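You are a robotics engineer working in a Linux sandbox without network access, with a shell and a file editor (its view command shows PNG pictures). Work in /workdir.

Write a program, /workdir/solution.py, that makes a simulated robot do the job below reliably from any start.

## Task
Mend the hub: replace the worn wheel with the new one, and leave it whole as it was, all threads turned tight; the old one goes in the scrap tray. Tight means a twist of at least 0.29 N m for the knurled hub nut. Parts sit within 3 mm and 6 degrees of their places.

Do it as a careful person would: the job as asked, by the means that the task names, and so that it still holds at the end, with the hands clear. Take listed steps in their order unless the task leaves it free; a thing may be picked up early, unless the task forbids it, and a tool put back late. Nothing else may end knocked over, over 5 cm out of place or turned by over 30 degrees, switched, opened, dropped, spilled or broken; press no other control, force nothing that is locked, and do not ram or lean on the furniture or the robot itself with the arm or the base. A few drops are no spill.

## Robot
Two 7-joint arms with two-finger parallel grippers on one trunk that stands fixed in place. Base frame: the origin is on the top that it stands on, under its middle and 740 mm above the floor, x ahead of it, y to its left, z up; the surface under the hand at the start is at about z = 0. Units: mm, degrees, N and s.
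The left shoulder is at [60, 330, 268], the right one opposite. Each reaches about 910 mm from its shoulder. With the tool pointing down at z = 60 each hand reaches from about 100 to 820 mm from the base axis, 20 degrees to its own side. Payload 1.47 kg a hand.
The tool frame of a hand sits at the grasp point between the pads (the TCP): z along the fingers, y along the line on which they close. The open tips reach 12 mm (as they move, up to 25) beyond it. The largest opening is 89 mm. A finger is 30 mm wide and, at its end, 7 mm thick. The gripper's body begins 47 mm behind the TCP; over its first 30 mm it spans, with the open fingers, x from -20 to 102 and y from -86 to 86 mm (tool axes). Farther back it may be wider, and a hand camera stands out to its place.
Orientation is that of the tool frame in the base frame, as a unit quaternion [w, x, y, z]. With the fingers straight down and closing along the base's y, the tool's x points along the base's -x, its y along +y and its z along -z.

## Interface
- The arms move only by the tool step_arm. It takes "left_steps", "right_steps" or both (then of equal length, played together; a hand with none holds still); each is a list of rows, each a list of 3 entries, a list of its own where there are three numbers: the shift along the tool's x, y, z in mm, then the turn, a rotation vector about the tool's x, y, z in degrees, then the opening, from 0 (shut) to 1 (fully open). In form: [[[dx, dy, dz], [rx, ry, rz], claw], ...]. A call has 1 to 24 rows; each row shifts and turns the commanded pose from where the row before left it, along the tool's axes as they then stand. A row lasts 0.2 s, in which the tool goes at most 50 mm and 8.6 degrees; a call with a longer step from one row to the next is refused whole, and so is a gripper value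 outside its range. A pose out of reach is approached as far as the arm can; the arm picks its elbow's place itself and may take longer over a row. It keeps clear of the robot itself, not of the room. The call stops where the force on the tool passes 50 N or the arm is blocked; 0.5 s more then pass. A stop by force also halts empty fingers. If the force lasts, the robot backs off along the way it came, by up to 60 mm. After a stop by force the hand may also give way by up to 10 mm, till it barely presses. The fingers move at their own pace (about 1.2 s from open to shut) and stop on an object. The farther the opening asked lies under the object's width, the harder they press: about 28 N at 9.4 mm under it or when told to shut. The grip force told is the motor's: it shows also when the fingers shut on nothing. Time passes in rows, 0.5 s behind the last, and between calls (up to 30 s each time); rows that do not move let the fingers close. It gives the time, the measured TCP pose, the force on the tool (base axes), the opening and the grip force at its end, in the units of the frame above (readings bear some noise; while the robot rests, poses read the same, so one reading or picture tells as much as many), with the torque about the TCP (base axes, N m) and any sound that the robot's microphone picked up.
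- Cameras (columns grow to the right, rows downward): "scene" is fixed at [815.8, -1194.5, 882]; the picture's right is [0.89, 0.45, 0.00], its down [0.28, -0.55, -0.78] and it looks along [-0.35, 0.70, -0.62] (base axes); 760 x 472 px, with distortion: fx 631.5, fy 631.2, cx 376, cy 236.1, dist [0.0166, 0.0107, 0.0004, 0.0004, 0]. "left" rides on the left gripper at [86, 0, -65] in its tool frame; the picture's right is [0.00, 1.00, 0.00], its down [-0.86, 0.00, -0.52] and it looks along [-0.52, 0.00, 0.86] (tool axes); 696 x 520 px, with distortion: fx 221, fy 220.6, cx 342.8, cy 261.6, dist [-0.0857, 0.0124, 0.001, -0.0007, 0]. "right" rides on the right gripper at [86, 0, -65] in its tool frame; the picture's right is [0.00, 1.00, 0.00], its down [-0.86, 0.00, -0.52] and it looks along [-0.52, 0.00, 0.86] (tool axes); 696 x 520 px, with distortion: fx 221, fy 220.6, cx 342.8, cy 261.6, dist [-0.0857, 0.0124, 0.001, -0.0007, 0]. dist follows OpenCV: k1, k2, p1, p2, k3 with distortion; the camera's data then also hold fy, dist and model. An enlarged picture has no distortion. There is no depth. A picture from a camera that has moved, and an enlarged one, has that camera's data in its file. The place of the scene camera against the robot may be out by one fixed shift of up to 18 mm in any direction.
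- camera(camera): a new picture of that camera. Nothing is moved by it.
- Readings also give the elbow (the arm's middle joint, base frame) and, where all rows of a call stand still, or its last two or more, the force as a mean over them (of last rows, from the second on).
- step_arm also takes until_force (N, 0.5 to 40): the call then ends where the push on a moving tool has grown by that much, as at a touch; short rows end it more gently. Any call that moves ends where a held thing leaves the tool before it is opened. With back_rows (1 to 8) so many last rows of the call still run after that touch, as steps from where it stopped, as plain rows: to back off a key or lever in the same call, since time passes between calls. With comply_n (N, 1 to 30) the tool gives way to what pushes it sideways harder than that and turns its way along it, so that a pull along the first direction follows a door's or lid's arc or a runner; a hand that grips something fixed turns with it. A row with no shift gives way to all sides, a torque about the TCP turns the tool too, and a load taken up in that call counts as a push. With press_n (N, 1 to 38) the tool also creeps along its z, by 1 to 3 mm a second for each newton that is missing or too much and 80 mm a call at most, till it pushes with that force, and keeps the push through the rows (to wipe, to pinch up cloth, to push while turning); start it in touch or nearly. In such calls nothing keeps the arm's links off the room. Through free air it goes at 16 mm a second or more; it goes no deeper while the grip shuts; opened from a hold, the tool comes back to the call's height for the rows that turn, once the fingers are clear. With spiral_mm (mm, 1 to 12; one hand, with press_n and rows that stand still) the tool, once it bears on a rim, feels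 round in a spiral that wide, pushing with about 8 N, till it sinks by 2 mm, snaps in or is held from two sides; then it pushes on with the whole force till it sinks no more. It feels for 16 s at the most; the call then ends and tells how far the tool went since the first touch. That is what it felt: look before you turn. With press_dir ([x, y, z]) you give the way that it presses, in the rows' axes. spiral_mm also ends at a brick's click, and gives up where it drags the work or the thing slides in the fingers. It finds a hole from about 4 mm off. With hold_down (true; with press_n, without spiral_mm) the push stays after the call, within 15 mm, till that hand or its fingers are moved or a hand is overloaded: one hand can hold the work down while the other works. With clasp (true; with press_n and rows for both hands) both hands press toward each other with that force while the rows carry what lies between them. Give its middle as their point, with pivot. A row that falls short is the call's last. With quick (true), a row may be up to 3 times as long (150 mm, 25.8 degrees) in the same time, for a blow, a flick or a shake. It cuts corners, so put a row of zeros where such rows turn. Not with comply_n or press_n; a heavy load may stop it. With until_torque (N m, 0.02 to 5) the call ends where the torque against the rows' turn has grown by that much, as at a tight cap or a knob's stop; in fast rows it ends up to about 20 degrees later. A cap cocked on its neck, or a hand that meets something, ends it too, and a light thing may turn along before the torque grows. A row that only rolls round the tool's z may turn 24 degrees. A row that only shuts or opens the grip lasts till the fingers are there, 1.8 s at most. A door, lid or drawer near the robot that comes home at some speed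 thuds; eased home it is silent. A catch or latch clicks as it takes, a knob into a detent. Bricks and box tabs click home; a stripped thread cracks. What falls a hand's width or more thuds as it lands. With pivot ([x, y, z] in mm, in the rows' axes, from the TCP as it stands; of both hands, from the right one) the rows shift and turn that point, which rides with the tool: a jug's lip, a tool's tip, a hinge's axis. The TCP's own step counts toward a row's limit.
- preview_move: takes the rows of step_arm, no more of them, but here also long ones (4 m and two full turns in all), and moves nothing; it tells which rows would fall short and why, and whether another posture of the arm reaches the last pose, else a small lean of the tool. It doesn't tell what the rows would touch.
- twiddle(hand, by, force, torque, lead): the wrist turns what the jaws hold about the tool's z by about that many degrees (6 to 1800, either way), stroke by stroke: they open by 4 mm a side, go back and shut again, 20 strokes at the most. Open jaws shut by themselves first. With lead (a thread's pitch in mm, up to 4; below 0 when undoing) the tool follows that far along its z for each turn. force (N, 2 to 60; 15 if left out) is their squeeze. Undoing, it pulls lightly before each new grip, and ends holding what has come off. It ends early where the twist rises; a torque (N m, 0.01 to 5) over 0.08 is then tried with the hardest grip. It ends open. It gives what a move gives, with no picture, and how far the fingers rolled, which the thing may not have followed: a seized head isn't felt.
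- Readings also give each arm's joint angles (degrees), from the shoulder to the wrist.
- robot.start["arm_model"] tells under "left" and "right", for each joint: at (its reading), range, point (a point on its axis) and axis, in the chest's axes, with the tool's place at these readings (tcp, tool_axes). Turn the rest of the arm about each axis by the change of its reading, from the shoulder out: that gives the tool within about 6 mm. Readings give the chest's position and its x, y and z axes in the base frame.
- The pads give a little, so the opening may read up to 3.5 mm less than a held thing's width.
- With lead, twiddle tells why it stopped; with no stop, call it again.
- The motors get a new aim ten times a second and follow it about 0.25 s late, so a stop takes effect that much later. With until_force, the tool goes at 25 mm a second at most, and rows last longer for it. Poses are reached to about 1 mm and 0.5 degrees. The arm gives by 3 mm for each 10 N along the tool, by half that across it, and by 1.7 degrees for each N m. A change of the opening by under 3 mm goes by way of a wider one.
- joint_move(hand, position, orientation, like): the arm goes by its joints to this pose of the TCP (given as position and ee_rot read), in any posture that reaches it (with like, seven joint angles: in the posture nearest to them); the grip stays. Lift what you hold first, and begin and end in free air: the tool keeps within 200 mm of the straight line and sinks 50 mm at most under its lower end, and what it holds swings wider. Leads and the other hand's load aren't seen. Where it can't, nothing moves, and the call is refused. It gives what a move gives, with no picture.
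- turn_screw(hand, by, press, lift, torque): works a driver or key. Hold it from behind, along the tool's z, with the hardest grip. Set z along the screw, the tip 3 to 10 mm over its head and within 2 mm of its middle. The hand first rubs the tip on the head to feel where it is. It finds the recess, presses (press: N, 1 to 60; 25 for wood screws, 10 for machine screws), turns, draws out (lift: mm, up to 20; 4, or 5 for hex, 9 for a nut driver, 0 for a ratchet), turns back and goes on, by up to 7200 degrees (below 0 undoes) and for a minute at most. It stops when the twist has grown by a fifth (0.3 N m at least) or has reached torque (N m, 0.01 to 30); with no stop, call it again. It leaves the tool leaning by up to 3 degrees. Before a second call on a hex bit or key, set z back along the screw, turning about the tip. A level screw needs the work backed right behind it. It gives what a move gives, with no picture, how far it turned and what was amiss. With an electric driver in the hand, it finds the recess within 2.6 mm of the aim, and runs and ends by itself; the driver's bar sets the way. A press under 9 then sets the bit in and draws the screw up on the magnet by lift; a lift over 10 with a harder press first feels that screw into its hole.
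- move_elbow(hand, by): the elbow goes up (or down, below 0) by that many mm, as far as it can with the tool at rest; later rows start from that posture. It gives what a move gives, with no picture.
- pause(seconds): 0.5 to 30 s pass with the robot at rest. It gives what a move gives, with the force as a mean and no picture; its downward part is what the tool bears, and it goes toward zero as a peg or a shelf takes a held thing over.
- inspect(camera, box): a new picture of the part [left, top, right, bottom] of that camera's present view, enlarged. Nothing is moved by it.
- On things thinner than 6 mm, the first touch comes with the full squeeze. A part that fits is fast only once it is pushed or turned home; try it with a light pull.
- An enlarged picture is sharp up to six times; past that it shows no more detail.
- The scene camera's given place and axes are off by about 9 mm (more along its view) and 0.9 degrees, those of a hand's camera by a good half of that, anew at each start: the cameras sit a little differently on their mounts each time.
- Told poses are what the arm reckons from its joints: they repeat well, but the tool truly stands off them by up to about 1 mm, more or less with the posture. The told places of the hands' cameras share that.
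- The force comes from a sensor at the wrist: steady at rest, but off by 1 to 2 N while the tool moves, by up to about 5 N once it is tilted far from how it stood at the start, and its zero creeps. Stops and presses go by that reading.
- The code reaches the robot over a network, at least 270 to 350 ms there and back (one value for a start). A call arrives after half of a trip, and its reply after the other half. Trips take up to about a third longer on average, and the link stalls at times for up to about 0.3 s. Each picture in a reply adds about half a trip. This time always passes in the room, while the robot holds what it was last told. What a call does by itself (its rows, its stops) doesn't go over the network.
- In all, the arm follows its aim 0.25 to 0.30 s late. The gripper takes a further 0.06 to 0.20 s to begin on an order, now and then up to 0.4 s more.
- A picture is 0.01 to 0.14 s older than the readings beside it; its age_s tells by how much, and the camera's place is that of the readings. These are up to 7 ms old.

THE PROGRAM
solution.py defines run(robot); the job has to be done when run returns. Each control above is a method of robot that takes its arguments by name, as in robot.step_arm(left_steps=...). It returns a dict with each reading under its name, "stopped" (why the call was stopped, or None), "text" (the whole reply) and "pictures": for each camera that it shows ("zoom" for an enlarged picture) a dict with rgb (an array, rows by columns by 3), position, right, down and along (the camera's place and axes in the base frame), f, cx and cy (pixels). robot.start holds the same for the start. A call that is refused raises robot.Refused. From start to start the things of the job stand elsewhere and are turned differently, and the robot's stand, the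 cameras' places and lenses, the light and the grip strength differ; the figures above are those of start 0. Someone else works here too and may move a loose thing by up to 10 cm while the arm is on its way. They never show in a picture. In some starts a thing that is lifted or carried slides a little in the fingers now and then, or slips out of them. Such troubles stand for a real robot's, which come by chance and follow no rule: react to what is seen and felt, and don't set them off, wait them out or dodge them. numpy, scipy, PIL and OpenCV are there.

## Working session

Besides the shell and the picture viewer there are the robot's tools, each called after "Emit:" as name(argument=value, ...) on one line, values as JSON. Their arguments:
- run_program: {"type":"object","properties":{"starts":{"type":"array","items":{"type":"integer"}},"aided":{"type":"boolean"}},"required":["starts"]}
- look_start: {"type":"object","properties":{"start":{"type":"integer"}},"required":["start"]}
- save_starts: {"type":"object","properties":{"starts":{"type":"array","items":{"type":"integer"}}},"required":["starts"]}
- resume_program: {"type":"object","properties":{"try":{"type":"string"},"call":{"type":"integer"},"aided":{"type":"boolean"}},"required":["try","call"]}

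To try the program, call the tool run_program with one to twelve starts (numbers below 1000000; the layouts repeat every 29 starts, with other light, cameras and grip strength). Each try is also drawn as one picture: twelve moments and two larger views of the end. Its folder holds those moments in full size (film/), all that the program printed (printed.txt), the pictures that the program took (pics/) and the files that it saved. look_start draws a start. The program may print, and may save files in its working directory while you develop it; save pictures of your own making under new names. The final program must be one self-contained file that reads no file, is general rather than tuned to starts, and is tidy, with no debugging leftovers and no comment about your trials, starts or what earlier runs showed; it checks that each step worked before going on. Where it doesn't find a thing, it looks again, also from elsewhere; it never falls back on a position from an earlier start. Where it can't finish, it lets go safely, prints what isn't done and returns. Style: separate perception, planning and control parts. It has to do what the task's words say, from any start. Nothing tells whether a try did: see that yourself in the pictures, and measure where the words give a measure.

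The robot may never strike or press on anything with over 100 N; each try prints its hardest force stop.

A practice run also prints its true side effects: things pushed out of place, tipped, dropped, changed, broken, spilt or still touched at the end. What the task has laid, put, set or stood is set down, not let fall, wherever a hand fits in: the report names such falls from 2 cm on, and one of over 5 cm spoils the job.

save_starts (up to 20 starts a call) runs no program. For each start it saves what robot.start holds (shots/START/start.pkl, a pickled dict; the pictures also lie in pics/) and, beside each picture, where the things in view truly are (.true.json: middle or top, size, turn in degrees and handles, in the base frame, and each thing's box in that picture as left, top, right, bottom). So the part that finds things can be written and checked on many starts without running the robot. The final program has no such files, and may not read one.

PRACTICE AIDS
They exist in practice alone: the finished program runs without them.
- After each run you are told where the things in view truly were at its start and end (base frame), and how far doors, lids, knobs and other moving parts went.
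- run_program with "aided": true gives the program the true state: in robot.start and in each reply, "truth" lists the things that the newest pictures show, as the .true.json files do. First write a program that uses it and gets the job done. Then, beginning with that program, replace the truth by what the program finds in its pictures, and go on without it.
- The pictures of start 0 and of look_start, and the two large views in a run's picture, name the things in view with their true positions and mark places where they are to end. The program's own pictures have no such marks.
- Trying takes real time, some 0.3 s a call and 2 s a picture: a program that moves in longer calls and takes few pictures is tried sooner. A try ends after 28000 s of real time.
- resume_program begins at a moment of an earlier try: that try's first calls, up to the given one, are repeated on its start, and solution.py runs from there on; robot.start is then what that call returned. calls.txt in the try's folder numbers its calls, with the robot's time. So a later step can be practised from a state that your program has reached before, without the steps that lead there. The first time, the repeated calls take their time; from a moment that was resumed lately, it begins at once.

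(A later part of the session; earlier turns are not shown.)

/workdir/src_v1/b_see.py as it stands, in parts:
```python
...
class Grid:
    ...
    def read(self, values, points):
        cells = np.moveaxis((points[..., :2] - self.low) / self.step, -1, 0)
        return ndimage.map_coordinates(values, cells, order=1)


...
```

Emit:
run_program(starts=[580019,580339,580659,580980,581300,581620,581941,582261,582552,582873,583210,290616])

```text
start 580019: the program ran to its end; ended at 606 s after 293 calls; force stops 0; side effects: none; picture: runs/064_start580019/film.png
truly, at the start (base frame, mm): new wheel middle [178.0, 62.0, 63.0], turned -47.0 degrees; outer flange middle [308.0, -202.0, 86.0], turned -45.0 degrees; keyed collar middle [308.0, -202.0, 98.0], turned -45.0 degrees; knurled hub nut middle [308.0, -202.0, 113.0], turned -45.0 degrees; worn wheel middle [308.0, -202.0, 73.0], turned -45.0 degrees; scrap top [403.0, -461.0, 4.0], turned -16.0 degrees; scrap tray middle [403.0, -461.0, 13.0], turned -16.0 degrees; leaflet middle [537.0, -73.0, 133.0], turned -50.0 degrees; wheel rest middle [178.0, 62.0, 33.0], turned -47.0 degrees
truly, at the end (base frame, mm): new wheel middle [308.0, -202.0, 73.0], turned -48.0 degrees; outer flange middle [308.0, -202.0, 86.0], turned -47.0 degrees; keyed collar middle [308.0, -202.0, 98.0], turned -45.0 degrees; knurled hub nut middle [308.0, -202.0, 112.0], turned 25.0 degrees; worn wheel middle [395.0, -443.0, 11.0], turned -45.0 degrees; scrap top [403.0, -461.0, 4.0], turned -16.0 degrees; wheel rest middle [178.0, 62.0, 33.0], turned -47.0 degrees; scrap tray middle [403.0, -461.0, 13.0], turned -16.0 degrees; leaflet middle [537.0, -73.0, 133.0], turned -50.0 degrees
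The wheel is changed, and the nut is tight at 0.52 N m.

start 580339: the program ran to its end; ended at 659 s after 318 calls; force stops 0; side effects: none; picture: runs/064_start580339/film.png
truly, at the start (base frame, mm): new wheel middle [131.0, -76.0, 63.0], turned -58.0 degrees; outer flange middle [308.0, -202.0, 86.0], turned -45.0 degrees; keyed collar middle [308.0, -202.0, 98.0], turned -45.0 degrees; knurled hub nut middle [308.0, -202.0, 113.0], turned -45.0 degrees; worn wheel middle [308.0, -202.0, 73.0], turned -45.0 degrees; scrap top [520.0, -474.0, 4.0], turned -75.0 degrees; leaflet middle [445.0, 35.0, 133.0], turned -27.0 degrees; wheel rest middle [131.0, -76.0, 33.0], turned -58.0 degrees; scrap tray middle [520.0, -474.0, 13.0], turned -75.0 degrees
truly, at the end (base frame, mm): new wheel middle [308.0, -201.0, 73.0], turned -66.0 degrees; outer flange middle [308.0, -201.0, 86.0], turned -50.0 degrees; keyed collar middle [307.0, -201.0, 98.0], turned -46.0 degrees; knurled hub nut middle [308.0, -202.0, 112.0], turned 14.0 degrees; worn wheel middle [512.0, -469.0, 11.0], turned -45.0 degrees; scrap top [521.0, -475.0, 4.0], turned -75.0 degrees; leaflet middle [445.0, 35.0, 133.0], turned -27.0 degrees; wheel rest middle [132.0, -76.0, 33.0], turned -57.0 degrees
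Trouble: stopped in row 12 (left hand): the held thing left the tool; the commanded pose is now the measured one.
The wheel is changed, and the nut is tight at 0.76 N m.

start 580659: the program ran to its end; ended at 599 s after 292 calls; force stops 0; side effects: none; picture: runs/064_start580659/film.png
truly, at the start (base frame, mm): new wheel middle [93.0, -143.0, 63.0], turned -21.0 degrees; outer flange middle [308.0, -202.0, 86.0], turned -45.0 degrees; keyed collar middle [308.0, -202.0, 98.0], turned -45.0 degrees; knurled hub nut middle [308.0, -202.0, 113.0], turned -45.0 degrees; worn wheel middle [308.0, -202.0, 73.0], turned -45.0 degrees; scrap top [413.0, -400.0, 4.0], turned -29.0 degrees; leaflet middle [478.0, 15.0, 133.0], turned -35.0 degrees; scrap tray middle [413.0, -400.0, 13.0], turned -29.0 degrees
truly, at the end (base frame, mm): new wheel middle [308.0, -201.0, 73.0], turned -47.0 degrees; outer flange middle [308.0, -201.0, 86.0], turned -49.0 degrees; keyed collar middle [308.0, -202.0, 98.0], turned -45.0 degrees; knurled hub nut middle [308.0, -202.0, 112.0], turned 25.0 degrees; worn wheel middle [412.0, -385.0, 11.0], turned -45.0 degrees; scrap top [413.0, -400.0, 4.0], turned -29.0 degrees; leaflet middle [478.0, 15.0, 133.0], turned -35.0 degrees; scrap tray middle [413.0, -400.0, 13.0], turned -29.0 degrees
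The wheel is changed, and the nut is tight at 0.63 N m.

start 580980: the program ran to its end; ended at 615 s after 289 calls; force stops 0; side effects: none; picture: runs/064_start580980/film.png
truly, at the start (base frame, mm): new wheel middle [94.0, 104.0, 63.0], turned -31.0 degrees; outer flange middle [308.0, -131.0, 86.0], turned -45.0 degrees; keyed collar middle [308.0, -131.0, 98.0], turned -45.0 degrees; knurled hub nut middle [308.0, -131.0, 113.0], turned -45.0 degrees; worn wheel middle [308.0, -131.0, 73.0], turned -45.0 degrees; scrap top [534.0, -349.0, 4.0], turned -36.0 degrees; leaflet middle [550.0, -4.0, 133.0], turned -50.0 degrees; scrap tray middle [534.0, -349.0, 13.0], turned -36.0 degrees
truly, at the end (base frame, mm): new wheel middle [307.0, -131.0, 73.0], turned -54.0 degrees; outer flange middle [308.0, -131.0, 86.0], turned -46.0 degrees; keyed collar middle [307.0, -131.0, 98.0], turned -46.0 degrees; knurled hub nut middle [308.0, -131.0, 112.0], turned -3.0 degrees; worn wheel middle [535.0, -334.0, 11.0], turned -45.0 degrees; scrap top [534.0, -350.0, 4.0], turned -36.0 degrees; wheel rest middle [97.0, 104.0, 33.0], turned -31.0 degrees; leaflet middle [550.0, -4.0, 133.0], turned -50.0 degrees
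The wheel is changed, and the nut is tight at 0.48 N m.

start 581300: the program ran to its end; ended at 593 s after 287 calls; force stops 0; side effects: none; picture: runs/064_start581300/film.png
truly, at the start (base frame, mm): new wheel middle [127.0, 121.0, 63.0], turned -37.0 degrees; outer flange middle [237.0, -131.0, 86.0], turned -45.0 degrees; keyed collar middle [237.0, -131.0, 98.0], turned -45.0 degrees; knurled hub nut middle [237.0, -131.0, 113.0], turned -45.0 degrees; worn wheel middle [237.0, -131.0, 73.0], turned -45.0 degrees; scrap top [325.0, -344.0, 4.0], turned -30.0 degrees; leaflet middle [519.0, 49.0, 133.0], turned -47.0 degrees; scrap tray middle [325.0, -344.0, 13.0], turned -30.0 degrees
truly, at the end (base frame, mm): new wheel middle [237.0, -131.0, 73.0], turned -36.0 degrees; outer flange middle [237.0, -131.0, 86.0], turned -45.0 degrees; keyed collar middle [237.0, -131.0, 98.0], turned -47.0 degrees; knurled hub nut middle [237.0, -131.0, 112.0], turned -15.0 degrees; worn wheel middle [325.0, -344.0, 11.0], turned -69.0 degrees; scrap top [325.0, -344.0, 4.0], turned -30.0 degrees; leaflet middle [519.0, 49.0, 133.0], turned -47.0 degrees; wheel rest middle [125.0, 120.0, 33.0], turned -37.0 degrees; scrap tray middle [325.0, -344.0, 13.0], turned -30.0 degrees
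The wheel is changed, and the nut is tight at 0.48 N m.

start 581620: the program ran to its end; ended at 652 s after 308 calls; force stops 0; side effects: none; picture: runs/064_start581620/film.png
truly, at the start (base frame, mm): new wheel middle [105.0, 158.0, 63.0], turned -121.0 degrees; outer flange middle [225.0, -110.0, 86.0], turned -90.0 degrees; keyed collar middle [225.0, -110.0, 98.0], turned -90.0 degrees; knurled hub nut middle [225.0, -110.0, 113.0], turned -90.0 degrees; worn wheel middle [225.0, -110.0, 73.0], turned -90.0 degrees; scrap top [268.0, -333.0, 4.0], turned -85.0 degrees; scrap tray middle [268.0, -333.0, 13.0], turned -85.0 degrees; leaflet middle [538.0, -155.0, 133.0], turned -88.0 degrees
truly, at the end (base frame, mm): new wheel middle [225.0, -110.0, 73.0], turned -122.0 degrees; outer flange middle [225.0, -110.0, 86.0], turned -90.0 degrees; keyed collar middle [225.0, -110.0, 98.0], turned -89.0 degrees; knurled hub nut middle [225.0, -110.0, 112.0], turned -108.0 degrees; worn wheel middle [269.0, -331.0, 11.0], turned -91.0 degrees; scrap top [269.0, -334.0, 4.0], turned -85.0 degrees; wheel rest middle [105.0, 157.0, 33.0], turned -121.0 degrees; scrap tray middle [269.0, -334.0, 13.0], turned -85.0 degrees
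The wheel is changed, and the nut is tight at 0.48 N m.

start 581941: the program ran to its end; ended at 625 s after 303 calls; force stops 0; side effects: none; picture: runs/064_start581941/film.png
truly, at the start (base frame, mm): new wheel middle [101.0, 167.0, 63.0], turned -75.0 degrees; outer flange middle [225.0, -110.0, 86.0], turned -90.0 degrees; keyed collar middle [225.0, -110.0, 98.0], turned -90.0 degrees; knurled hub nut middle [225.0, -110.0, 113.0], turned -90.0 degrees; worn wheel middle [225.0, -110.0, 73.0], turned -90.0 degrees; scrap top [256.0, -453.0, 4.0], turned -102.0 degrees; leaflet middle [507.0, -25.0, 133.0], turned -88.0 degrees; scrap tray middle [256.0, -453.0, 13.0], turned -102.0 degrees; duct tape middle [580.0, -560.0, 24.0], turned -90.0 degrees
truly, at the end (base frame, mm): new wheel middle [226.0, -110.0, 73.0], turned -115.0 degrees; outer flange middle [225.0, -110.0, 86.0], turned -90.0 degrees; keyed collar middle [225.0, -110.0, 98.0], turned -90.0 degrees; knurled hub nut middle [225.0, -110.0, 112.0], turned -114.0 degrees; worn wheel middle [258.0, -451.0, 11.0], turned -105.0 degrees; scrap top [256.0, -453.0, 4.0], turned -102.0 degrees; leaflet middle [507.0, -25.0, 133.0], turned -88.0 degrees; scrap tray middle [256.0, -453.0, 13.0], turned -102.0 degrees; wheel rest middle [102.0, 167.0, 33.0], turned -75.0 degrees
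The wheel is changed, and the nut is tight at 0.66 N m.

start 582261: the program ran to its end; ended at 680 s after 320 calls; force stops 0; side effects: none; picture: runs/064_start582261/film.png
truly, at the start (base frame, mm): new wheel middle [121.0, -100.0, 63.0], turned -72.0 degrees; outer flange middle [308.0, -202.0, 86.0], turned -45.0 degrees; keyed collar middle [308.0, -202.0, 98.0], turned -45.0 degrees; knurled hub nut middle [308.0, -202.0, 113.0], turned -45.0 degrees; worn wheel middle [308.0, -202.0, 73.0], turned -45.0 degrees; scrap top [576.0, -360.0, 4.0], turned -30.0 degrees; leaflet middle [425.0, 63.0, 133.0], turned -30.0 degrees; scrap tray middle [576.0, -360.0, 13.0], turned -30.0 degrees; wheel rest middle [121.0, -100.0, 33.0], turned -72.0 degrees
truly, at the end (base frame, mm): new wheel middle [307.0, -201.0, 73.0], turned -73.0 degrees; outer flange middle [308.0, -202.0, 86.0], turned -31.0 degrees; keyed collar middle [308.0, -202.0, 98.0], turned -46.0 degrees; knurled hub nut middle [308.0, -202.0, 112.0], turned 25.0 degrees; worn wheel middle [575.0, -344.0, 11.0], turned -45.0 degrees; scrap top [576.0, -361.0, 4.0], turned -30.0 degrees; leaflet middle [425.0, 63.0, 133.0], turned -30.0 degrees; wheel rest middle [124.0, -100.0, 33.0], turned -72.0 degrees
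The wheel is changed, and the nut is tight at 0.57 N m.

start 582552: the program ran to its end; ended at 698 s after 335 calls; force stops 0; side effects: none; picture: runs/064_start582552/film.png
truly, at the start (base frame, mm): new wheel middle [151.0, -47.0, 63.0], turned -10.0 degrees; outer flange middle [308.0, -202.0, 86.0], turned -45.0 degrees; keyed collar middle [308.0, -202.0, 98.0], turned -45.0 degrees; knurled hub nut middle [308.0, -202.0, 113.0], turned -45.0 degrees; worn wheel middle [308.0, -202.0, 73.0], turned -45.0 degrees; scrap top [513.0, -462.0, 4.0], turned -24.0 degrees; leaflet middle [573.0, -105.0, 133.0], turned -41.0 degrees; scrap tray middle [513.0, -462.0, 13.0], turned -24.0 degrees; wheel rest middle [151.0, -47.0, 33.0], turned -10.0 degrees
truly, at the end (base frame, mm): new wheel middle [308.0, -201.0, 73.0], turned -10.0 degrees; outer flange middle [308.0, -202.0, 86.0], turned -51.0 degrees; keyed collar middle [307.0, -202.0, 98.0], turned -45.0 degrees; knurled hub nut middle [308.0, -202.0, 112.0], turned 20.0 degrees; worn wheel middle [509.0, -446.0, 11.0], turned -45.0 degrees; scrap top [514.0, -462.0, 4.0], turned -24.0 degrees; wheel rest middle [151.0, -47.0, 33.0], turned -10.0 degrees
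Trouble: stopped in row 1 (left hand): the held thing left the tool; the commanded pose is now the measured one.
Trouble: stopped in row 7 (left hand): the held thing left the tool; the commanded pose is now the measured one.
The wheel is changed, and the nut is tight at 0.59 N m.

start 582873: the program ran to its end; ended at 586 s after 285 calls; force stops 0; side effects: none; picture: runs/064_start582873/film.png
truly, at the start (base frame, mm): new wheel middle [125.0, 133.0, 63.0], turned -83.0 degrees; outer flange middle [225.0, -110.0, 86.0], turned -90.0 degrees; keyed collar middle [225.0, -110.0, 98.0], turned -90.0 degrees; knurled hub nut middle [225.0, -110.0, 113.0], turned -90.0 degrees; worn wheel middle [225.0, -110.0, 73.0], turned -90.0 degrees; scrap top [294.0, -438.0, 4.0], turned -104.0 degrees; leaflet middle [520.0, -37.0, 133.0], turned -101.0 degrees; scrap tray middle [294.0, -438.0, 13.0], turned -104.0 degrees; duct tape middle [580.0, -560.0, 24.0], turned -90.0 degrees
truly, at the end (base frame, mm): new wheel middle [225.0, -110.0, 73.0], turned -130.0 degrees; outer flange middle [225.0, -110.0, 86.0], turned -90.0 degrees; keyed collar middle [225.0, -110.0, 98.0], turned -90.0 degrees; knurled hub nut middle [225.0, -110.0, 112.0], turned -87.0 degrees; worn wheel middle [293.0, -440.0, 11.0], turned -106.0 degrees; scrap top [294.0, -439.0, 4.0], turned -104.0 degrees; scrap tray middle [294.0, -439.0, 13.0], turned -104.0 degrees; leaflet middle [520.0, -37.0, 133.0], turned -101.0 degrees; wheel rest middle [127.0, 132.0, 33.0], turned -83.0 degrees
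The wheel is changed, and the nut is tight at 0.68 N m.

start 583210: the program ran to its end; ended at 646 s after 315 calls; force stops 0; side effects: none; picture: runs/064_start583210/film.png
truly, at the start (base frame, mm): new wheel middle [131.0, -76.0, 63.0], turned -58.0 degrees; outer flange middle [308.0, -202.0, 86.0], turned -45.0 degrees; keyed collar middle [308.0, -202.0, 98.0], turned -45.0 degrees; knurled hub nut middle [308.0, -202.0, 113.0], turned -45.0 degrees; worn wheel middle [308.0, -202.0, 73.0], turned -45.0 degrees; scrap top [520.0, -474.0, 4.0], turned -75.0 degrees; leaflet middle [445.0, 35.0, 133.0], turned -27.0 degrees; scrap tray middle [520.0, -474.0, 13.0], turned -75.0 degrees
truly, at the end (base frame, mm): new wheel middle [308.0, -202.0, 73.0], turned -66.0 degrees; outer flange middle [308.0, -202.0, 86.0], turned -45.0 degrees; keyed collar middle [308.0, -202.0, 98.0], turned -45.0 degrees; knurled hub nut middle [308.0, -202.0, 112.0], turned 15.0 degrees; worn wheel middle [511.0, -471.0, 11.0], turned -45.0 degrees; scrap top [521.0, -475.0, 4.0], turned -75.0 degrees; leaflet middle [445.0, 35.0, 133.0], turned -27.0 degrees; wheel rest middle [131.0, -76.0, 33.0], turned -58.0 degrees
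Trouble: the keyed collar isn't seen where it should be.
The wheel is changed, and the nut is tight at 0.53 N m.

start 290616: the program ran to its end; ended at 618 s after 311 calls; force stops 0; side effects: none; picture: runs/064_start290616/film.png
truly, at the start (base frame, mm): new wheel middle [150.0, 96.0, 63.0], turned -35.0 degrees; outer flange middle [237.0, -131.0, 86.0], turned -45.0 degrees; keyed collar middle [237.0, -131.0, 98.0], turned -45.0 degrees; knurled hub nut middle [237.0, -131.0, 113.0], turned -45.0 degrees; worn wheel middle [237.0, -131.0, 73.0], turned -45.0 degrees; scrap top [406.0, -327.0, 4.0], turned -44.0 degrees; leaflet middle [495.0, -21.0, 133.0], turned -49.0 degrees; scrap tray middle [406.0, -327.0, 13.0], turned -44.0 degrees
truly, at the end (base frame, mm): new wheel middle [237.0, -131.0, 73.0], turned -36.0 degrees; outer flange middle [237.0, -131.0, 86.0], turned -49.0 degrees; keyed collar middle [237.0, -131.0, 98.0], turned -46.0 degrees; knurled hub nut middle [237.0, -131.0, 112.0], turned -14.0 degrees; worn wheel middle [408.0, -311.0, 11.0], turned -44.0 degrees; scrap top [406.0, -328.0, 4.0], turned -44.0 degrees; leaflet middle [495.0, -21.0, 133.0], turned -49.0 degrees; wheel rest middle [151.0, 96.0, 33.0], turned -36.0 degrees; scrap tray middle [406.0, -328.0, 13.0], turned -44.0 degrees
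The wheel is changed, and the nut is tight at 0.49 N m.
```

```bash
cd /workdir && cat mk.sh && ./mk.sh final && python3 lint.py x; wc -l solution.py; awk 'length>100' solution.py | wc -l; python3 -c "import ast;ast.parse(open('solution.py').read())"; diff final_v1.py solution.py
```

```text
#!/bin/bash
cd /workdir; cat src/a_base.py src/b_see.py src/b_see2.py src/b_see3.py src/c_arm.py src/d_room.py src/e_plan.py src/g_ctl.py src/h_job.py > sol_dev.py
[ "$1" = log ] && cat sol_dev.py src/z_log.py > solution.py
[ "$1" = final ] && cp sol_dev.py solution.py
python3 lint.py
2039 solution.py
0
496,500c496,501
<     if part in SMALL_PARTS and share < 0.75 and has_colour_of(view, part, place):
<         centre, axes = fit_lean(view, part.rings, place)
<         leaning_share = sharp_share(view, part.rings, centre, axes)
<         if axes[2, 2] < 1 and leaning_share > 0.75:
<             place, share, facing = centre, leaning_share, axes[:, 2]
---
>     for start in (place, guess + part.radius / 2 * UP):
>         if part in SMALL_PARTS and share < 0.75 and has_colour_of(view, part, start):
>             centre, axes = fit_lean(view, part.rings, start)
>             leaning_share = sharp_share(view, part.rings, centre, axes)
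>             if axes[2, 2] < 1 and leaning_share > 0.75:
>                 place, share, facing = centre, leaning_share, axes[:, 2]
800a802,806
>     def is_taken(self, part, place):
>         """Whether another small part was left loose at this place."""
>         return any(other in SMALL_PARTS and other is not part and not self.is_seated(other)
>                    for other in self.stack_at(place))
> 
818c824,825
<         return [(0.0, self.gaps(grid.points(0.0), (*self.parts, "tray")) > 5),
---
>         bench = (self.gaps(grid.points(0.0), (*self.parts, "tray")) > 5) & (grid.xy[..., 0] > 0)
>         return [(0.0, bench),
1579c1586,1587
<         """How and where to look for the part: where it was last, then wherever it seems to be."""
---
>         """How and where to look for the part: where it was last, then wherever
>         it seems to be, and of those places last the ones that other parts had."""
1584c1592,1593
<             for guess in likely_places(views, part, grid, room.floors(part, grid), 4):
---
>             guesses = likely_places(views, part, grid, room.floors(part, grid), 7)
>             for guess in sorted(guesses, key=partial(room.is_taken, part)):
```

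Emit:
run_program(starts=[700001,700102,700203,700304,700405,700506,700607,700708,700809,700910,701011,701112])

```text
start 700001: the program ran to its end; ended at 723 s after 352 calls; force stops 0; side effects: none; picture: runs/065_start700001/film.png
truly, at the start (base frame, mm): new wheel middle [121.0, -100.0, 63.0], turned -72.0 degrees; outer flange middle [308.0, -202.0, 86.0], turned -45.0 degrees; keyed collar middle [308.0, -202.0, 98.0], turned -45.0 degrees; knurled hub nut middle [308.0, -202.0, 113.0], turned -45.0 degrees; worn wheel middle [308.0, -202.0, 73.0], turned -45.0 degrees; scrap top [576.0, -360.0, 4.0], turned -30.0 degrees; leaflet middle [425.0, 63.0, 133.0], turned -30.0 degrees; scrap tray middle [576.0, -360.0, 13.0], turned -30.0 degrees; wheel rest middle [121.0, -100.0, 33.0], turned -72.0 degrees
truly, at the end (base frame, mm): new wheel middle [307.0, -201.0, 73.0], turned -73.0 degrees; outer flange middle [308.0, -201.0, 86.0], turned -40.0 degrees; keyed collar middle [307.0, -201.0, 98.0], turned -45.0 degrees; knurled hub nut middle [308.0, -202.0, 112.0], turned 23.0 degrees; worn wheel middle [574.0, -345.0, 11.0], turned -44.0 degrees; scrap top [576.0, -360.0, 4.0], turned -30.0 degrees; leaflet middle [425.0, 63.0, 133.0], turned -30.0 degrees; wheel rest middle [123.0, -99.0, 33.0], turned -72.0 degrees
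Trouble: the keyed collar doesn't go on to the spindle.
The wheel is changed, and the nut is tight at 0.48 N m.

start 700102: the program ran to its end; ended at 649 s after 308 calls; force stops 0; side effects: none; picture: runs/065_start700102/film.png
truly, at the start (base frame, mm): new wheel middle [172.0, 55.0, 63.0], turned -49.0 degrees; outer flange middle [308.0, -202.0, 86.0], turned -45.0 degrees; keyed collar middle [308.0, -202.0, 98.0], turned -45.0 degrees; knurled hub nut middle [308.0, -202.0, 113.0], turned -45.0 degrees; worn wheel middle [308.0, -202.0, 73.0], turned -45.0 degrees; scrap top [493.0, -460.0, 4.0], turned -49.0 degrees; leaflet middle [490.0, 21.0, 133.0], turned -48.0 degrees; scrap tray middle [493.0, -460.0, 13.0], turned -49.0 degrees; wheel rest middle [172.0, 55.0, 33.0], turned -49.0 degrees
truly, at the end (base frame, mm): new wheel middle [307.0, -201.0, 73.0], turned -48.0 degrees; outer flange middle [307.0, -201.0, 86.0], turned -45.0 degrees; keyed collar middle [308.0, -202.0, 98.0], turned -45.0 degrees; knurled hub nut middle [308.0, -202.0, 112.0], turned 24.0 degrees; worn wheel middle [495.0, -465.0, 11.0], turned -46.0 degrees; scrap top [493.0, -461.0, 4.0], turned -49.0 degrees; leaflet middle [490.0, 21.0, 133.0], turned -48.0 degrees; wheel rest middle [172.0, 55.0, 33.0], turned -49.0 degrees; scrap tray middle [493.0, -461.0, 13.0], turned -49.0 degrees
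Trouble: the keyed collar isn't seen where it should be.
The wheel is changed, and the nut is tight at 0.56 N m.

start 700203: the program ran to its end; ended at 653 s after 314 calls; force stops 0; side effects: none; picture: runs/065_start700203/film.png
truly, at the start (base frame, mm): new wheel middle [101.0, 167.0, 63.0], turned -75.0 degrees; outer flange middle [225.0, -110.0, 86.0], turned -90.0 degrees; keyed collar middle [225.0, -110.0, 98.0], turned -90.0 degrees; knurled hub nut middle [225.0, -110.0, 113.0], turned -90.0 degrees; worn wheel middle [225.0, -110.0, 73.0], turned -90.0 degrees; scrap top [256.0, -453.0, 4.0], turned -102.0 degrees; leaflet middle [507.0, -25.0, 133.0], turned -88.0 degrees; scrap tray middle [256.0, -453.0, 13.0], turned -102.0 degrees; duct tape middle [580.0, -560.0, 24.0], turned -90.0 degrees
truly, at the end (base frame, mm): new wheel middle [225.0, -110.0, 73.0], turned -122.0 degrees; outer flange middle [225.0, -110.0, 86.0], turned -90.0 degrees; keyed collar middle [225.0, -110.0, 98.0], turned -90.0 degrees; knurled hub nut middle [225.0, -110.0, 112.0], turned -121.0 degrees; worn wheel middle [256.0, -451.0, 11.0], turned -106.0 degrees; scrap top [255.0, -454.0, 4.0], turned -102.0 degrees; leaflet middle [507.0, -25.0, 133.0], turned -88.0 degrees; scrap tray middle [255.0, -454.0, 13.0], turned -102.0 degrees; wheel rest middle [102.0, 167.0, 33.0], turned -76.0 degrees
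The wheel is changed, and the nut is tight at 0.71 N m.

start 700304: the program ran to its end; ended at 635 s after 303 calls; force stops 0; side effects: none; picture: runs/065_start700304/film.png
truly, at the start (base frame, mm): new wheel middle [82.0, 137.0, 63.0], turned -69.0 degrees; outer flange middle [237.0, -131.0, 86.0], turned -45.0 degrees; keyed collar middle [237.0, -131.0, 98.0], turned -45.0 degrees; knurled hub nut middle [237.0, -131.0, 113.0], turned -45.0 degrees; worn wheel middle [237.0, -131.0, 73.0], turned -45.0 degrees; scrap top [363.0, -380.0, 4.0], turned -67.0 degrees; leaflet middle [494.0, -8.0, 133.0], turned -52.0 degrees; scrap tray middle [363.0, -380.0, 13.0], turned -67.0 degrees
truly, at the end (base frame, mm): new wheel middle [237.0, -131.0, 73.0], turned -109.0 degrees; outer flange middle [237.0, -131.0, 86.0], turned -46.0 degrees; keyed collar middle [237.0, -131.0, 98.0], turned -47.0 degrees; knurled hub nut middle [237.0, -131.0, 112.0], turned -24.0 degrees; worn wheel middle [364.0, -379.0, 11.0], turned -46.0 degrees; scrap top [364.0, -381.0, 4.0], turned -67.0 degrees; leaflet middle [494.0, -8.0, 133.0], turned -52.0 degrees; scrap tray middle [364.0, -381.0, 13.0], turned -67.0 degrees; wheel rest middle [82.0, 137.0, 33.0], turned -69.0 degrees
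The wheel is changed, and the nut is tight at 0.60 N m.

start 700405: the program ran to its end; ended at 641 s after 308 calls; force stops 0; side effects: none; picture: runs/065_start700405/film.png
truly, at the start (base frame, mm): new wheel middle [228.0, 210.0, 63.0], turned -77.0 degrees; outer flange middle [225.0, -110.0, 86.0], turned -90.0 degrees; keyed collar middle [225.0, -110.0, 98.0], turned -90.0 degrees; knurled hub nut middle [225.0, -110.0, 113.0], turned -90.0 degrees; worn wheel middle [225.0, -110.0, 73.0], turned -90.0 degrees; scrap top [280.0, -350.0, 4.0], turned -73.0 degrees; duct tape middle [580.0, -560.0, 24.0], turned -90.0 degrees; scrap tray middle [280.0, -350.0, 13.0], turned -73.0 degrees; leaflet middle [535.0, -25.0, 133.0], turned -89.0 degrees; wheel rest middle [228.0, 210.0, 33.0], turned -77.0 degrees
truly, at the end (base frame, mm): new wheel middle [225.0, -110.0, 73.0], turned -80.0 degrees; outer flange middle [225.0, -110.0, 86.0], turned -90.0 degrees; keyed collar middle [225.0, -110.0, 98.0], turned -90.0 degrees; knurled hub nut middle [225.0, -110.0, 112.0], turned -111.0 degrees; worn wheel middle [288.0, -342.0, 11.0], turned -98.0 degrees; scrap top [280.0, -351.0, 4.0], turned -73.0 degrees; leaflet middle [535.0, -25.0, 133.0], turned -89.0 degrees; wheel rest middle [226.0, 209.0, 33.0], turned -78.0 degrees; scrap tray middle [280.0, -351.0, 13.0], turned -73.0 degrees
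The wheel is changed, and the nut is tight at 0.58 N m.

start 700506: the program ran to its end; ended at 662 s after 322 calls; force stops 0; side effects: none; picture: runs/065_start700506/film.png
truly, at the start (base frame, mm): new wheel middle [213.0, 8.0, 63.0], turned -44.0 degrees; outer flange middle [308.0, -202.0, 86.0], turned -45.0 degrees; keyed collar middle [308.0, -202.0, 98.0], turned -45.0 degrees; knurled hub nut middle [308.0, -202.0, 113.0], turned -45.0 degrees; worn wheel middle [308.0, -202.0, 73.0], turned -45.0 degrees; scrap top [494.0, -374.0, 4.0], turned -65.0 degrees; scrap tray middle [494.0, -374.0, 13.0], turned -65.0 degrees; leaflet middle [471.0, 60.0, 133.0], turned -36.0 degrees; wheel rest middle [213.0, 8.0, 33.0], turned -44.0 degrees
truly, at the end (base frame, mm): new wheel middle [308.0, -201.0, 73.0], turned -43.0 degrees; outer flange middle [308.0, -201.0, 86.0], turned -60.0 degrees; keyed collar middle [307.0, -201.0, 98.0], turned -45.0 degrees; knurled hub nut middle [308.0, -202.0, 112.0], turned 147.0 degrees; worn wheel middle [496.0, -374.0, 11.0], turned -45.0 degrees; scrap top [495.0, -374.0, 4.0], turned -65.0 degrees; leaflet middle [471.0, 60.0, 133.0], turned -36.0 degrees; wheel rest middle [213.0, 8.0, 33.0], turned -44.0 degrees
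Trouble: the hub nut isn't seen where it should be.
The wheel is changed, and the nut is tight at 0.55 N m.

start 700607: the program ran to its end; ended at 625 s after 294 calls; force stops 0; side effects: none; picture: runs/065_start700607/film.png
truly, at the start (base frame, mm): new wheel middle [105.0, 158.0, 63.0], turned -121.0 degrees; outer flange middle [225.0, -110.0, 86.0], turned -90.0 degrees; keyed collar middle [225.0, -110.0, 98.0], turned -90.0 degrees; knurled hub nut middle [225.0, -110.0, 113.0], turned -90.0 degrees; worn wheel middle [225.0, -110.0, 73.0], turned -90.0 degrees; scrap top [268.0, -333.0, 4.0], turned -85.0 degrees; leaflet middle [538.0, -155.0, 133.0], turned -88.0 degrees; duct tape middle [580.0, -560.0, 24.0], turned -90.0 degrees; scrap tray middle [268.0, -333.0, 13.0], turned -85.0 degrees
truly, at the end (base frame, mm): new wheel middle [225.0, -110.0, 73.0], turned -122.0 degrees; outer flange middle [225.0, -110.0, 86.0], turned -90.0 degrees; keyed collar middle [225.0, -110.0, 98.0], turned -90.0 degrees; knurled hub nut middle [225.0, -110.0, 112.0], turned -115.0 degrees; worn wheel middle [270.0, -335.0, 11.0], turned -89.0 degrees; scrap top [269.0, -334.0, 4.0], turned -85.0 degrees; scrap tray middle [269.0, -334.0, 13.0], turned -85.0 degrees; wheel rest middle [104.0, 156.0, 33.0], turned -121.0 degrees
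The wheel is changed, and the nut is tight at 0.54 N m.

start 700708: the program ran to its end; ended at 870 s after 389 calls; force stops 0; side effects: none; picture: runs/065_start700708/film.png
truly, at the start (base frame, mm): new wheel middle [190.0, 16.0, 63.0], turned -73.0 degrees; outer flange middle [308.0, -202.0, 86.0], turned -45.0 degrees; keyed collar middle [308.0, -202.0, 98.0], turned -45.0 degrees; knurled hub nut middle [308.0, -202.0, 113.0], turned -45.0 degrees; worn wheel middle [308.0, -202.0, 73.0], turned -45.0 degrees; scrap top [468.0, -369.0, 4.0], turned -31.0 degrees; scrap tray middle [468.0, -369.0, 13.0], turned -31.0 degrees; leaflet middle [585.0, -100.0, 133.0], turned -43.0 degrees; wheel rest middle [190.0, 16.0, 33.0], turned -73.0 degrees
truly, at the end (base frame, mm): new wheel middle [307.0, -201.0, 73.0], turned -75.0 degrees; outer flange middle [308.0, -202.0, 86.0], turned -157.0 degrees; keyed collar middle [307.0, -201.0, 98.0], turned -45.0 degrees; knurled hub nut middle [308.0, -202.0, 112.0], turned 24.0 degrees; worn wheel middle [466.0, -355.0, 11.0], turned -44.0 degrees; scrap top [468.0, -370.0, 4.0], turned -31.0 degrees; wheel rest middle [190.0, 16.0, 33.0], turned -73.0 degrees; scrap tray middle [468.0, -370.0, 13.0], turned -31.0 degrees
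Trouble: the outer flange isn't seen where it should be.
Trouble: the outer flange isn't in the fingers.
Trouble: the outer flange isn't seen where it should be.
Trouble: the outer flange isn't seen where it should be.
Trouble: the outer flange isn't seen where it should be.
The wheel is changed, and the nut is tight at 0.61 N m.

start 700809: the program ran to its end; ended at 677 s after 328 calls; force stops 0; side effects: none; picture: runs/065_start700809/film.png
truly, at the start (base frame, mm): new wheel middle [127.0, 121.0, 63.0], turned -37.0 degrees; outer flange middle [237.0, -131.0, 86.0], turned -45.0 degrees; keyed collar middle [237.0, -131.0, 98.0], turned -45.0 degrees; knurled hub nut middle [237.0, -131.0, 113.0], turned -45.0 degrees; worn wheel middle [237.0, -131.0, 73.0], turned -45.0 degrees; scrap top [325.0, -344.0, 4.0], turned -30.0 degrees; leaflet middle [519.0, 49.0, 133.0], turned -47.0 degrees; scrap tray middle [325.0, -344.0, 13.0], turned -30.0 degrees; wheel rest middle [127.0, 121.0, 33.0], turned -37.0 degrees
truly, at the end (base frame, mm): new wheel middle [236.0, -131.0, 73.0], turned -37.0 degrees; outer flange middle [237.0, -131.0, 86.0], turned -36.0 degrees; keyed collar middle [237.0, -131.0, 98.0], turned -45.0 degrees; knurled hub nut middle [237.0, -131.0, 112.0], turned -11.0 degrees; worn wheel middle [327.0, -345.0, 11.0], turned -69.0 degrees; scrap top [326.0, -344.0, 4.0], turned -30.0 degrees; leaflet middle [519.0, 49.0, 133.0], turned -47.0 degrees; wheel rest middle [126.0, 121.0, 33.0], turned -37.0 degrees; scrap tray middle [326.0, -344.0, 13.0], turned -30.0 degrees
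Trouble: stopped in row 12 (left hand): the held thing left the tool; the commanded pose is now the measured one.
Trouble: stopped in row 9 (left hand): the held thing left the tool; the commanded pose is now the measured one.
The wheel is changed, and the nut is tight at 0.55 N m.

start 700910: the program ran to its end; ended at 634 s after 305 calls; force stops 0; side effects: none; picture: runs/065_start700910/film.png
truly, at the start (base frame, mm): new wheel middle [170.0, -55.0, 63.0], turned -30.0 degrees; outer flange middle [343.0, -166.0, 86.0], turned -45.0 degrees; keyed collar middle [343.0, -166.0, 98.0], turned -45.0 degrees; knurled hub nut middle [343.0, -166.0, 113.0], turned -45.0 degrees; worn wheel middle [343.0, -166.0, 73.0], turned -45.0 degrees; scrap top [525.0, -352.0, 4.0], turned -81.0 degrees; scrap tray middle [525.0, -352.0, 13.0], turned -81.0 degrees; leaflet middle [546.0, 56.0, 133.0], turned -54.0 degrees; wheel rest middle [170.0, -55.0, 33.0], turned -30.0 degrees
truly, at the end (base frame, mm): new wheel middle [343.0, -167.0, 73.0], turned -31.0 degrees; outer flange middle [343.0, -166.0, 86.0], turned -81.0 degrees; keyed collar middle [343.0, -166.0, 98.0], turned -45.0 degrees; knurled hub nut middle [343.0, -166.0, 112.0], turned 22.0 degrees; worn wheel middle [526.0, -348.0, 11.0], turned -45.0 degrees; scrap top [526.0, -353.0, 4.0], turned -81.0 degrees; wheel rest middle [170.0, -55.0, 33.0], turned -30.0 degrees; leaflet middle [546.0, 56.0, 133.0], turned -54.0 degrees
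Trouble: the outer flange isn't seen where it should be.
The wheel is changed, and the nut is tight at 0.76 N m.

start 701011: the program ran to its end; ended at 595 s after 281 calls; force stops 0; side effects: none; picture: runs/065_start701011/film.png
truly, at the start (base frame, mm): new wheel middle [94.0, 104.0, 63.0], turned -31.0 degrees; outer flange middle [308.0, -131.0, 86.0], turned -45.0 degrees; keyed collar middle [308.0, -131.0, 98.0], turned -45.0 degrees; knurled hub nut middle [308.0, -131.0, 113.0], turned -45.0 degrees; worn wheel middle [308.0, -131.0, 73.0], turned -45.0 degrees; scrap top [534.0, -349.0, 4.0], turned -36.0 degrees; leaflet middle [550.0, -4.0, 133.0], turned -50.0 degrees; scrap tray middle [534.0, -349.0, 13.0], turned -36.0 degrees
truly, at the end (base frame, mm): new wheel middle [307.0, -131.0, 73.0], turned -56.0 degrees; outer flange middle [308.0, -131.0, 86.0], turned -46.0 degrees; keyed collar middle [308.0, -131.0, 98.0], turned -45.0 degrees; knurled hub nut middle [308.0, -131.0, 112.0], turned -20.0 degrees; worn wheel middle [533.0, -335.0, 11.0], turned -44.0 degrees; scrap top [534.0, -350.0, 4.0], turned -36.0 degrees; wheel rest middle [95.0, 104.0, 33.0], turned -31.0 degrees; leaflet middle [550.0, -4.0, 133.0], turned -50.0 degrees
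The wheel is changed, and the nut is tight at 0.49 N m.

start 701112: the program ran to its end; ended at 590 s after 291 calls; force stops 0; side effects: none; picture: runs/065_start701112/film.png
truly, at the start (base frame, mm): new wheel middle [215.0, 60.0, 63.0], turned -58.0 degrees; outer flange middle [308.0, -131.0, 86.0], turned -45.0 degrees; keyed collar middle [308.0, -131.0, 98.0], turned -45.0 degrees; knurled hub nut middle [308.0, -131.0, 113.0], turned -45.0 degrees; worn wheel middle [308.0, -131.0, 73.0], turned -45.0 degrees; scrap top [423.0, -336.0, 4.0], turned -23.0 degrees; leaflet middle [555.0, 82.0, 133.0], turned -49.0 degrees; scrap tray middle [423.0, -336.0, 13.0], turned -23.0 degrees; wheel rest middle [215.0, 60.0, 33.0], turned -58.0 degrees
truly, at the end (base frame, mm): new wheel middle [307.0, -131.0, 73.0], turned -58.0 degrees; outer flange middle [307.0, -131.0, 86.0], turned -46.0 degrees; keyed collar middle [308.0, -131.0, 98.0], turned -45.0 degrees; knurled hub nut middle [308.0, -131.0, 112.0], turned -7.0 degrees; worn wheel middle [421.0, -321.0, 11.0], turned -44.0 degrees; scrap top [424.0, -337.0, 4.0], turned -23.0 degrees; wheel rest middle [215.0, 60.0, 33.0], turned -58.0 degrees; leaflet middle [555.0, 82.0, 133.0], turned -49.0 degrees; scrap tray middle [424.0, -337.0, 13.0], turned -23.0 degrees
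The wheel is changed, and the nut is tight at 0.51 N m.
```

View /workdir/runs/065_start700708/film.png

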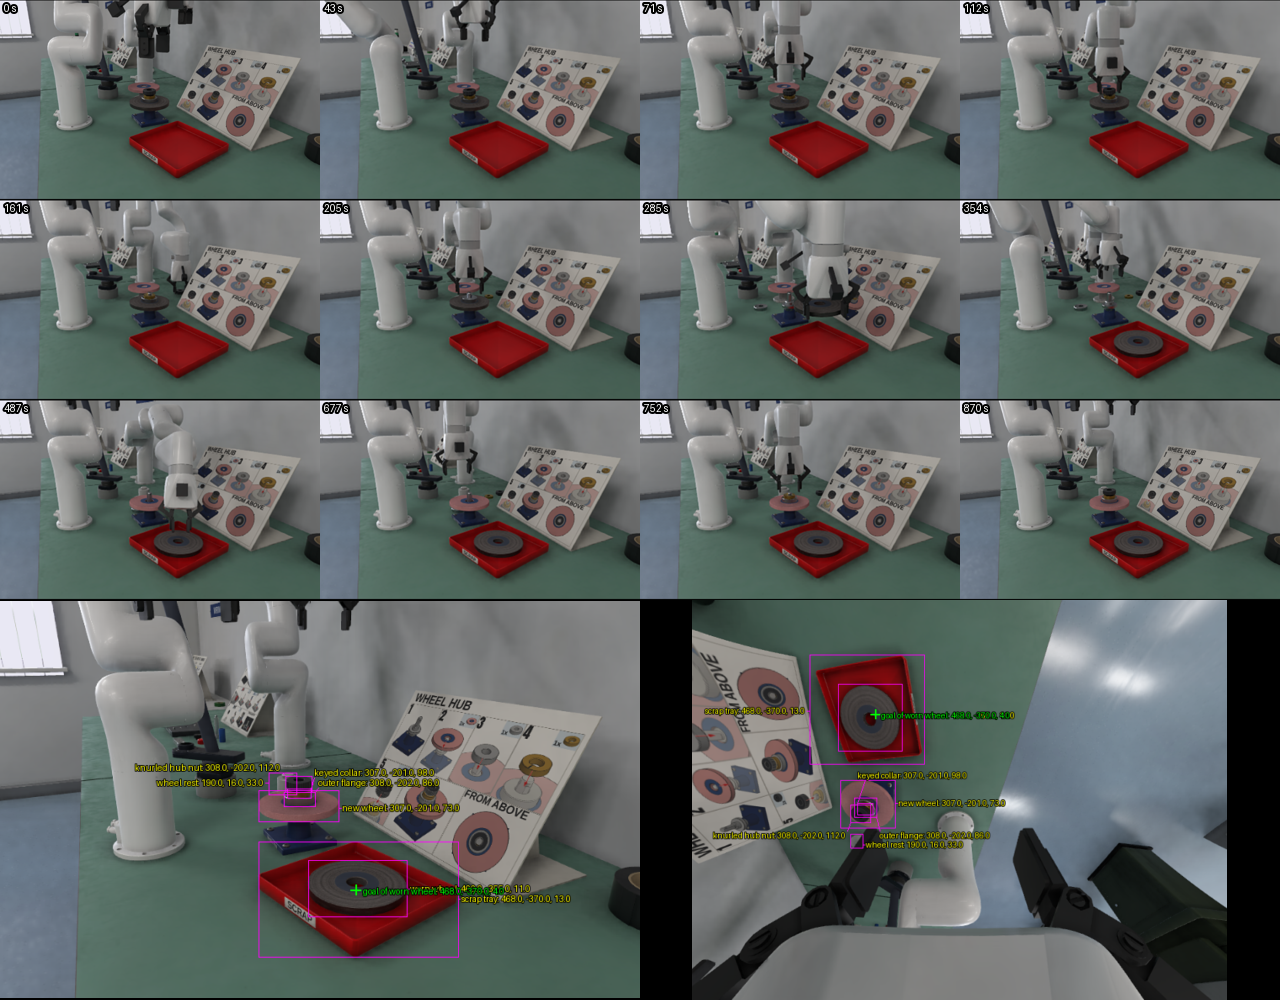

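View /workdir/runs/065_start700809/film.png

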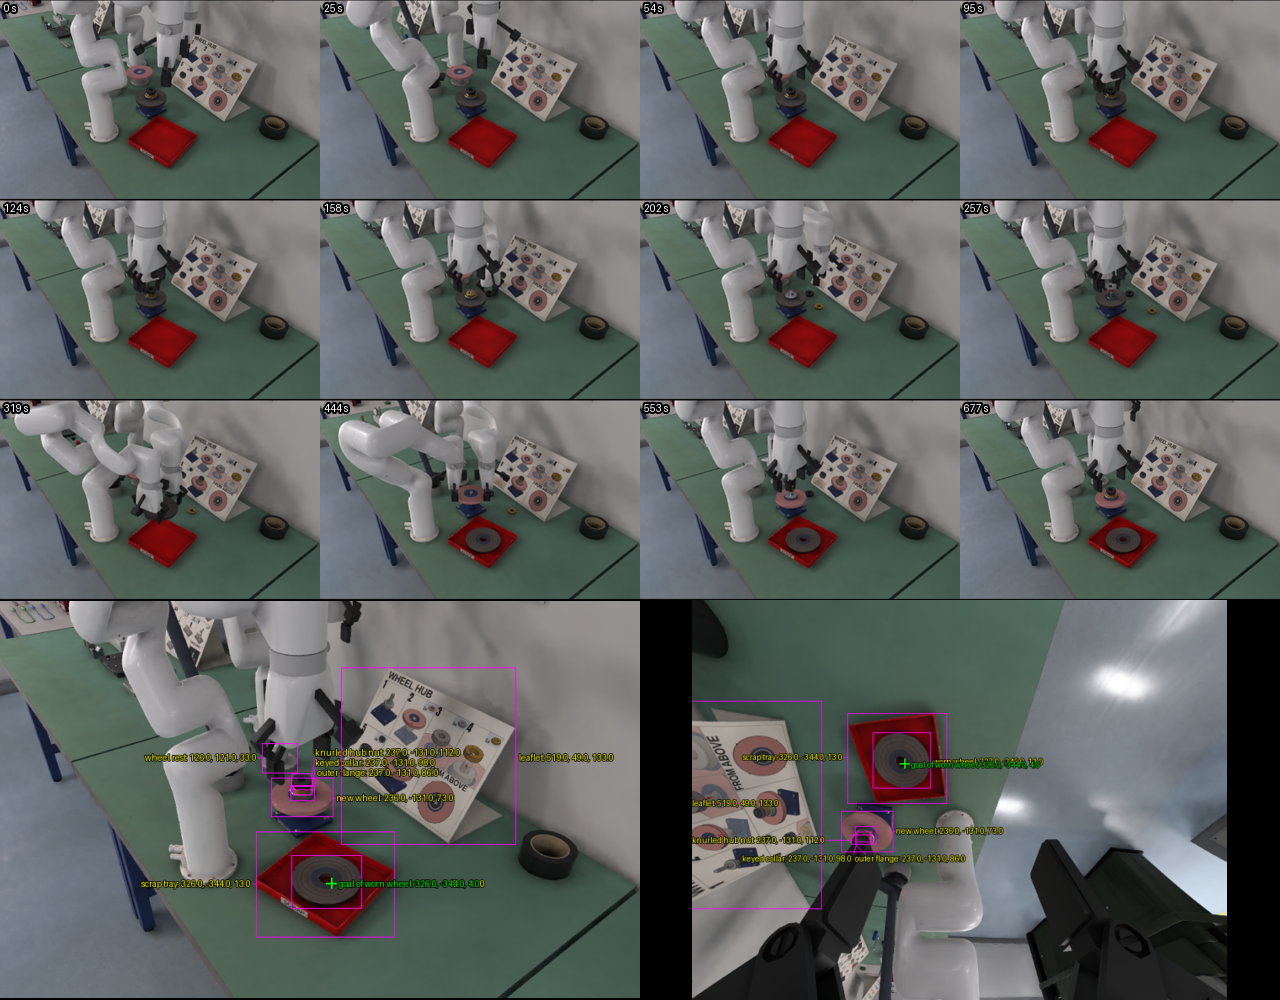

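```bash
cd /workdir && ls runs/065_start700708 runs/065_start700708/pics | head -120; cat runs/065_start700708/printed.txt; head -5 runs/065_start700708/calls.txt; cat mont.py
```

```text
runs/065_start700708:
calls.txt
film
film.png
pics
printed.txt
solution.py

runs/065_start700708/pics:
000_left.json
000_left.png
000_right.json
000_right.png
000_scene.json
000_scene.png
005_left.json
005_left.png
007_left.json
007_left.png
010_left.json
010_left.png
012_right.json
012_right.png
015_right.json
015_right.png
017_right.json
017_right.png
021_zoom.json
021_zoom.png
024_zoom.json
024_zoom.png
026_zoom.json
026_zoom.png
029_zoom.json
029_zoom.png
033_zoom.json
033_zoom.png
036_zoom.json
036_zoom.png
038_zoom.json
038_zoom.png
041_zoom.json
041_zoom.png
044_zoom.json
044_zoom.png
047_zoom.json
047_zoom.png
051_zoom.json
051_zoom.png
103_zoom.json
103_zoom.png
104_zoom.json
104_zoom.png
105_zoom.json
105_zoom.png
107_zoom.json
107_zoom.png
111_zoom.json
111_zoom.png
122_zoom.json
122_zoom.png
125_zoom.json
125_zoom.png
128_zoom.json
128_zoom.png
140_right.json
140_right.png
149_zoom.json
149_zoom.png
193_zoom.json
193_zoom.png
196_zoom.json
196_zoom.png
204_zoom.json
204_zoom.png
242_zoom.json
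242_zoom.png
245_zoom.json
245_zoom.png
249_zoom.json
249_zoom.png
254_zoom.json
254_zoom.png
256_left.json
256_left.png
258_left.json
258_left.png
264_zoom.json
264_zoom.png
276_zoom.json
276_zoom.png
279_zoom.json
279_zoom.png
285_zoom.json
285_zoom.png
288_zoom.json
288_zoom.png
293_zoom.json
293_zoom.png
296_zoom.json
296_zoom.png
302_zoom.json
302_zoom.png
304_right.json
304_right.png
306_right.json
306_right.png
309_zoom.json
309_zoom.png
311_zoom.json
311_zoom.png
314_zoom.json
314_zoom.png
319_zoom.json
319_zoom.png
322_zoom.json
322_zoom.png
324_left.json
324_left.png
326_left.json
Trouble: the outer flange isn't seen where it should be.
Trouble: the outer flange isn't in the fingers.
Trouble: the outer flange isn't seen where it should be.
Trouble: the outer flange isn't seen where it should be.
Trouble: the outer flange isn't seen where it should be.
The wheel is changed, and the nut is tight at 0.61 N m.
1 1.4 s step_arm
2 3.3 s step_arm
3 5.1 s joint_move
4 5.4 s camera
5 8.2 s joint_move
import cv2,glob,numpy as np,sys
d,a,b,out=sys.argv[1],int(sys.argv[2]),int(sys.argv[3]),sys.argv[4]
Z=[f for f in sorted(glob.glob(f'/workdir/runs/{d}/pics/*_zoom.png')) if a<=int(f[-12:-9])<=b]
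im=[cv2.resize(cv2.imread(f),(220,220)) for f in Z]
for i,f in zip(im,Z): cv2.putText(i,f[-12:-9],(3,15),0,0.5,(0,255,255),1)
while len(im)%6: im.append(0*im[0])
cv2.imwrite(out,np.vstack([np.hstack(im[k:k+6]) for k in range(0,len(im),6)]))
```

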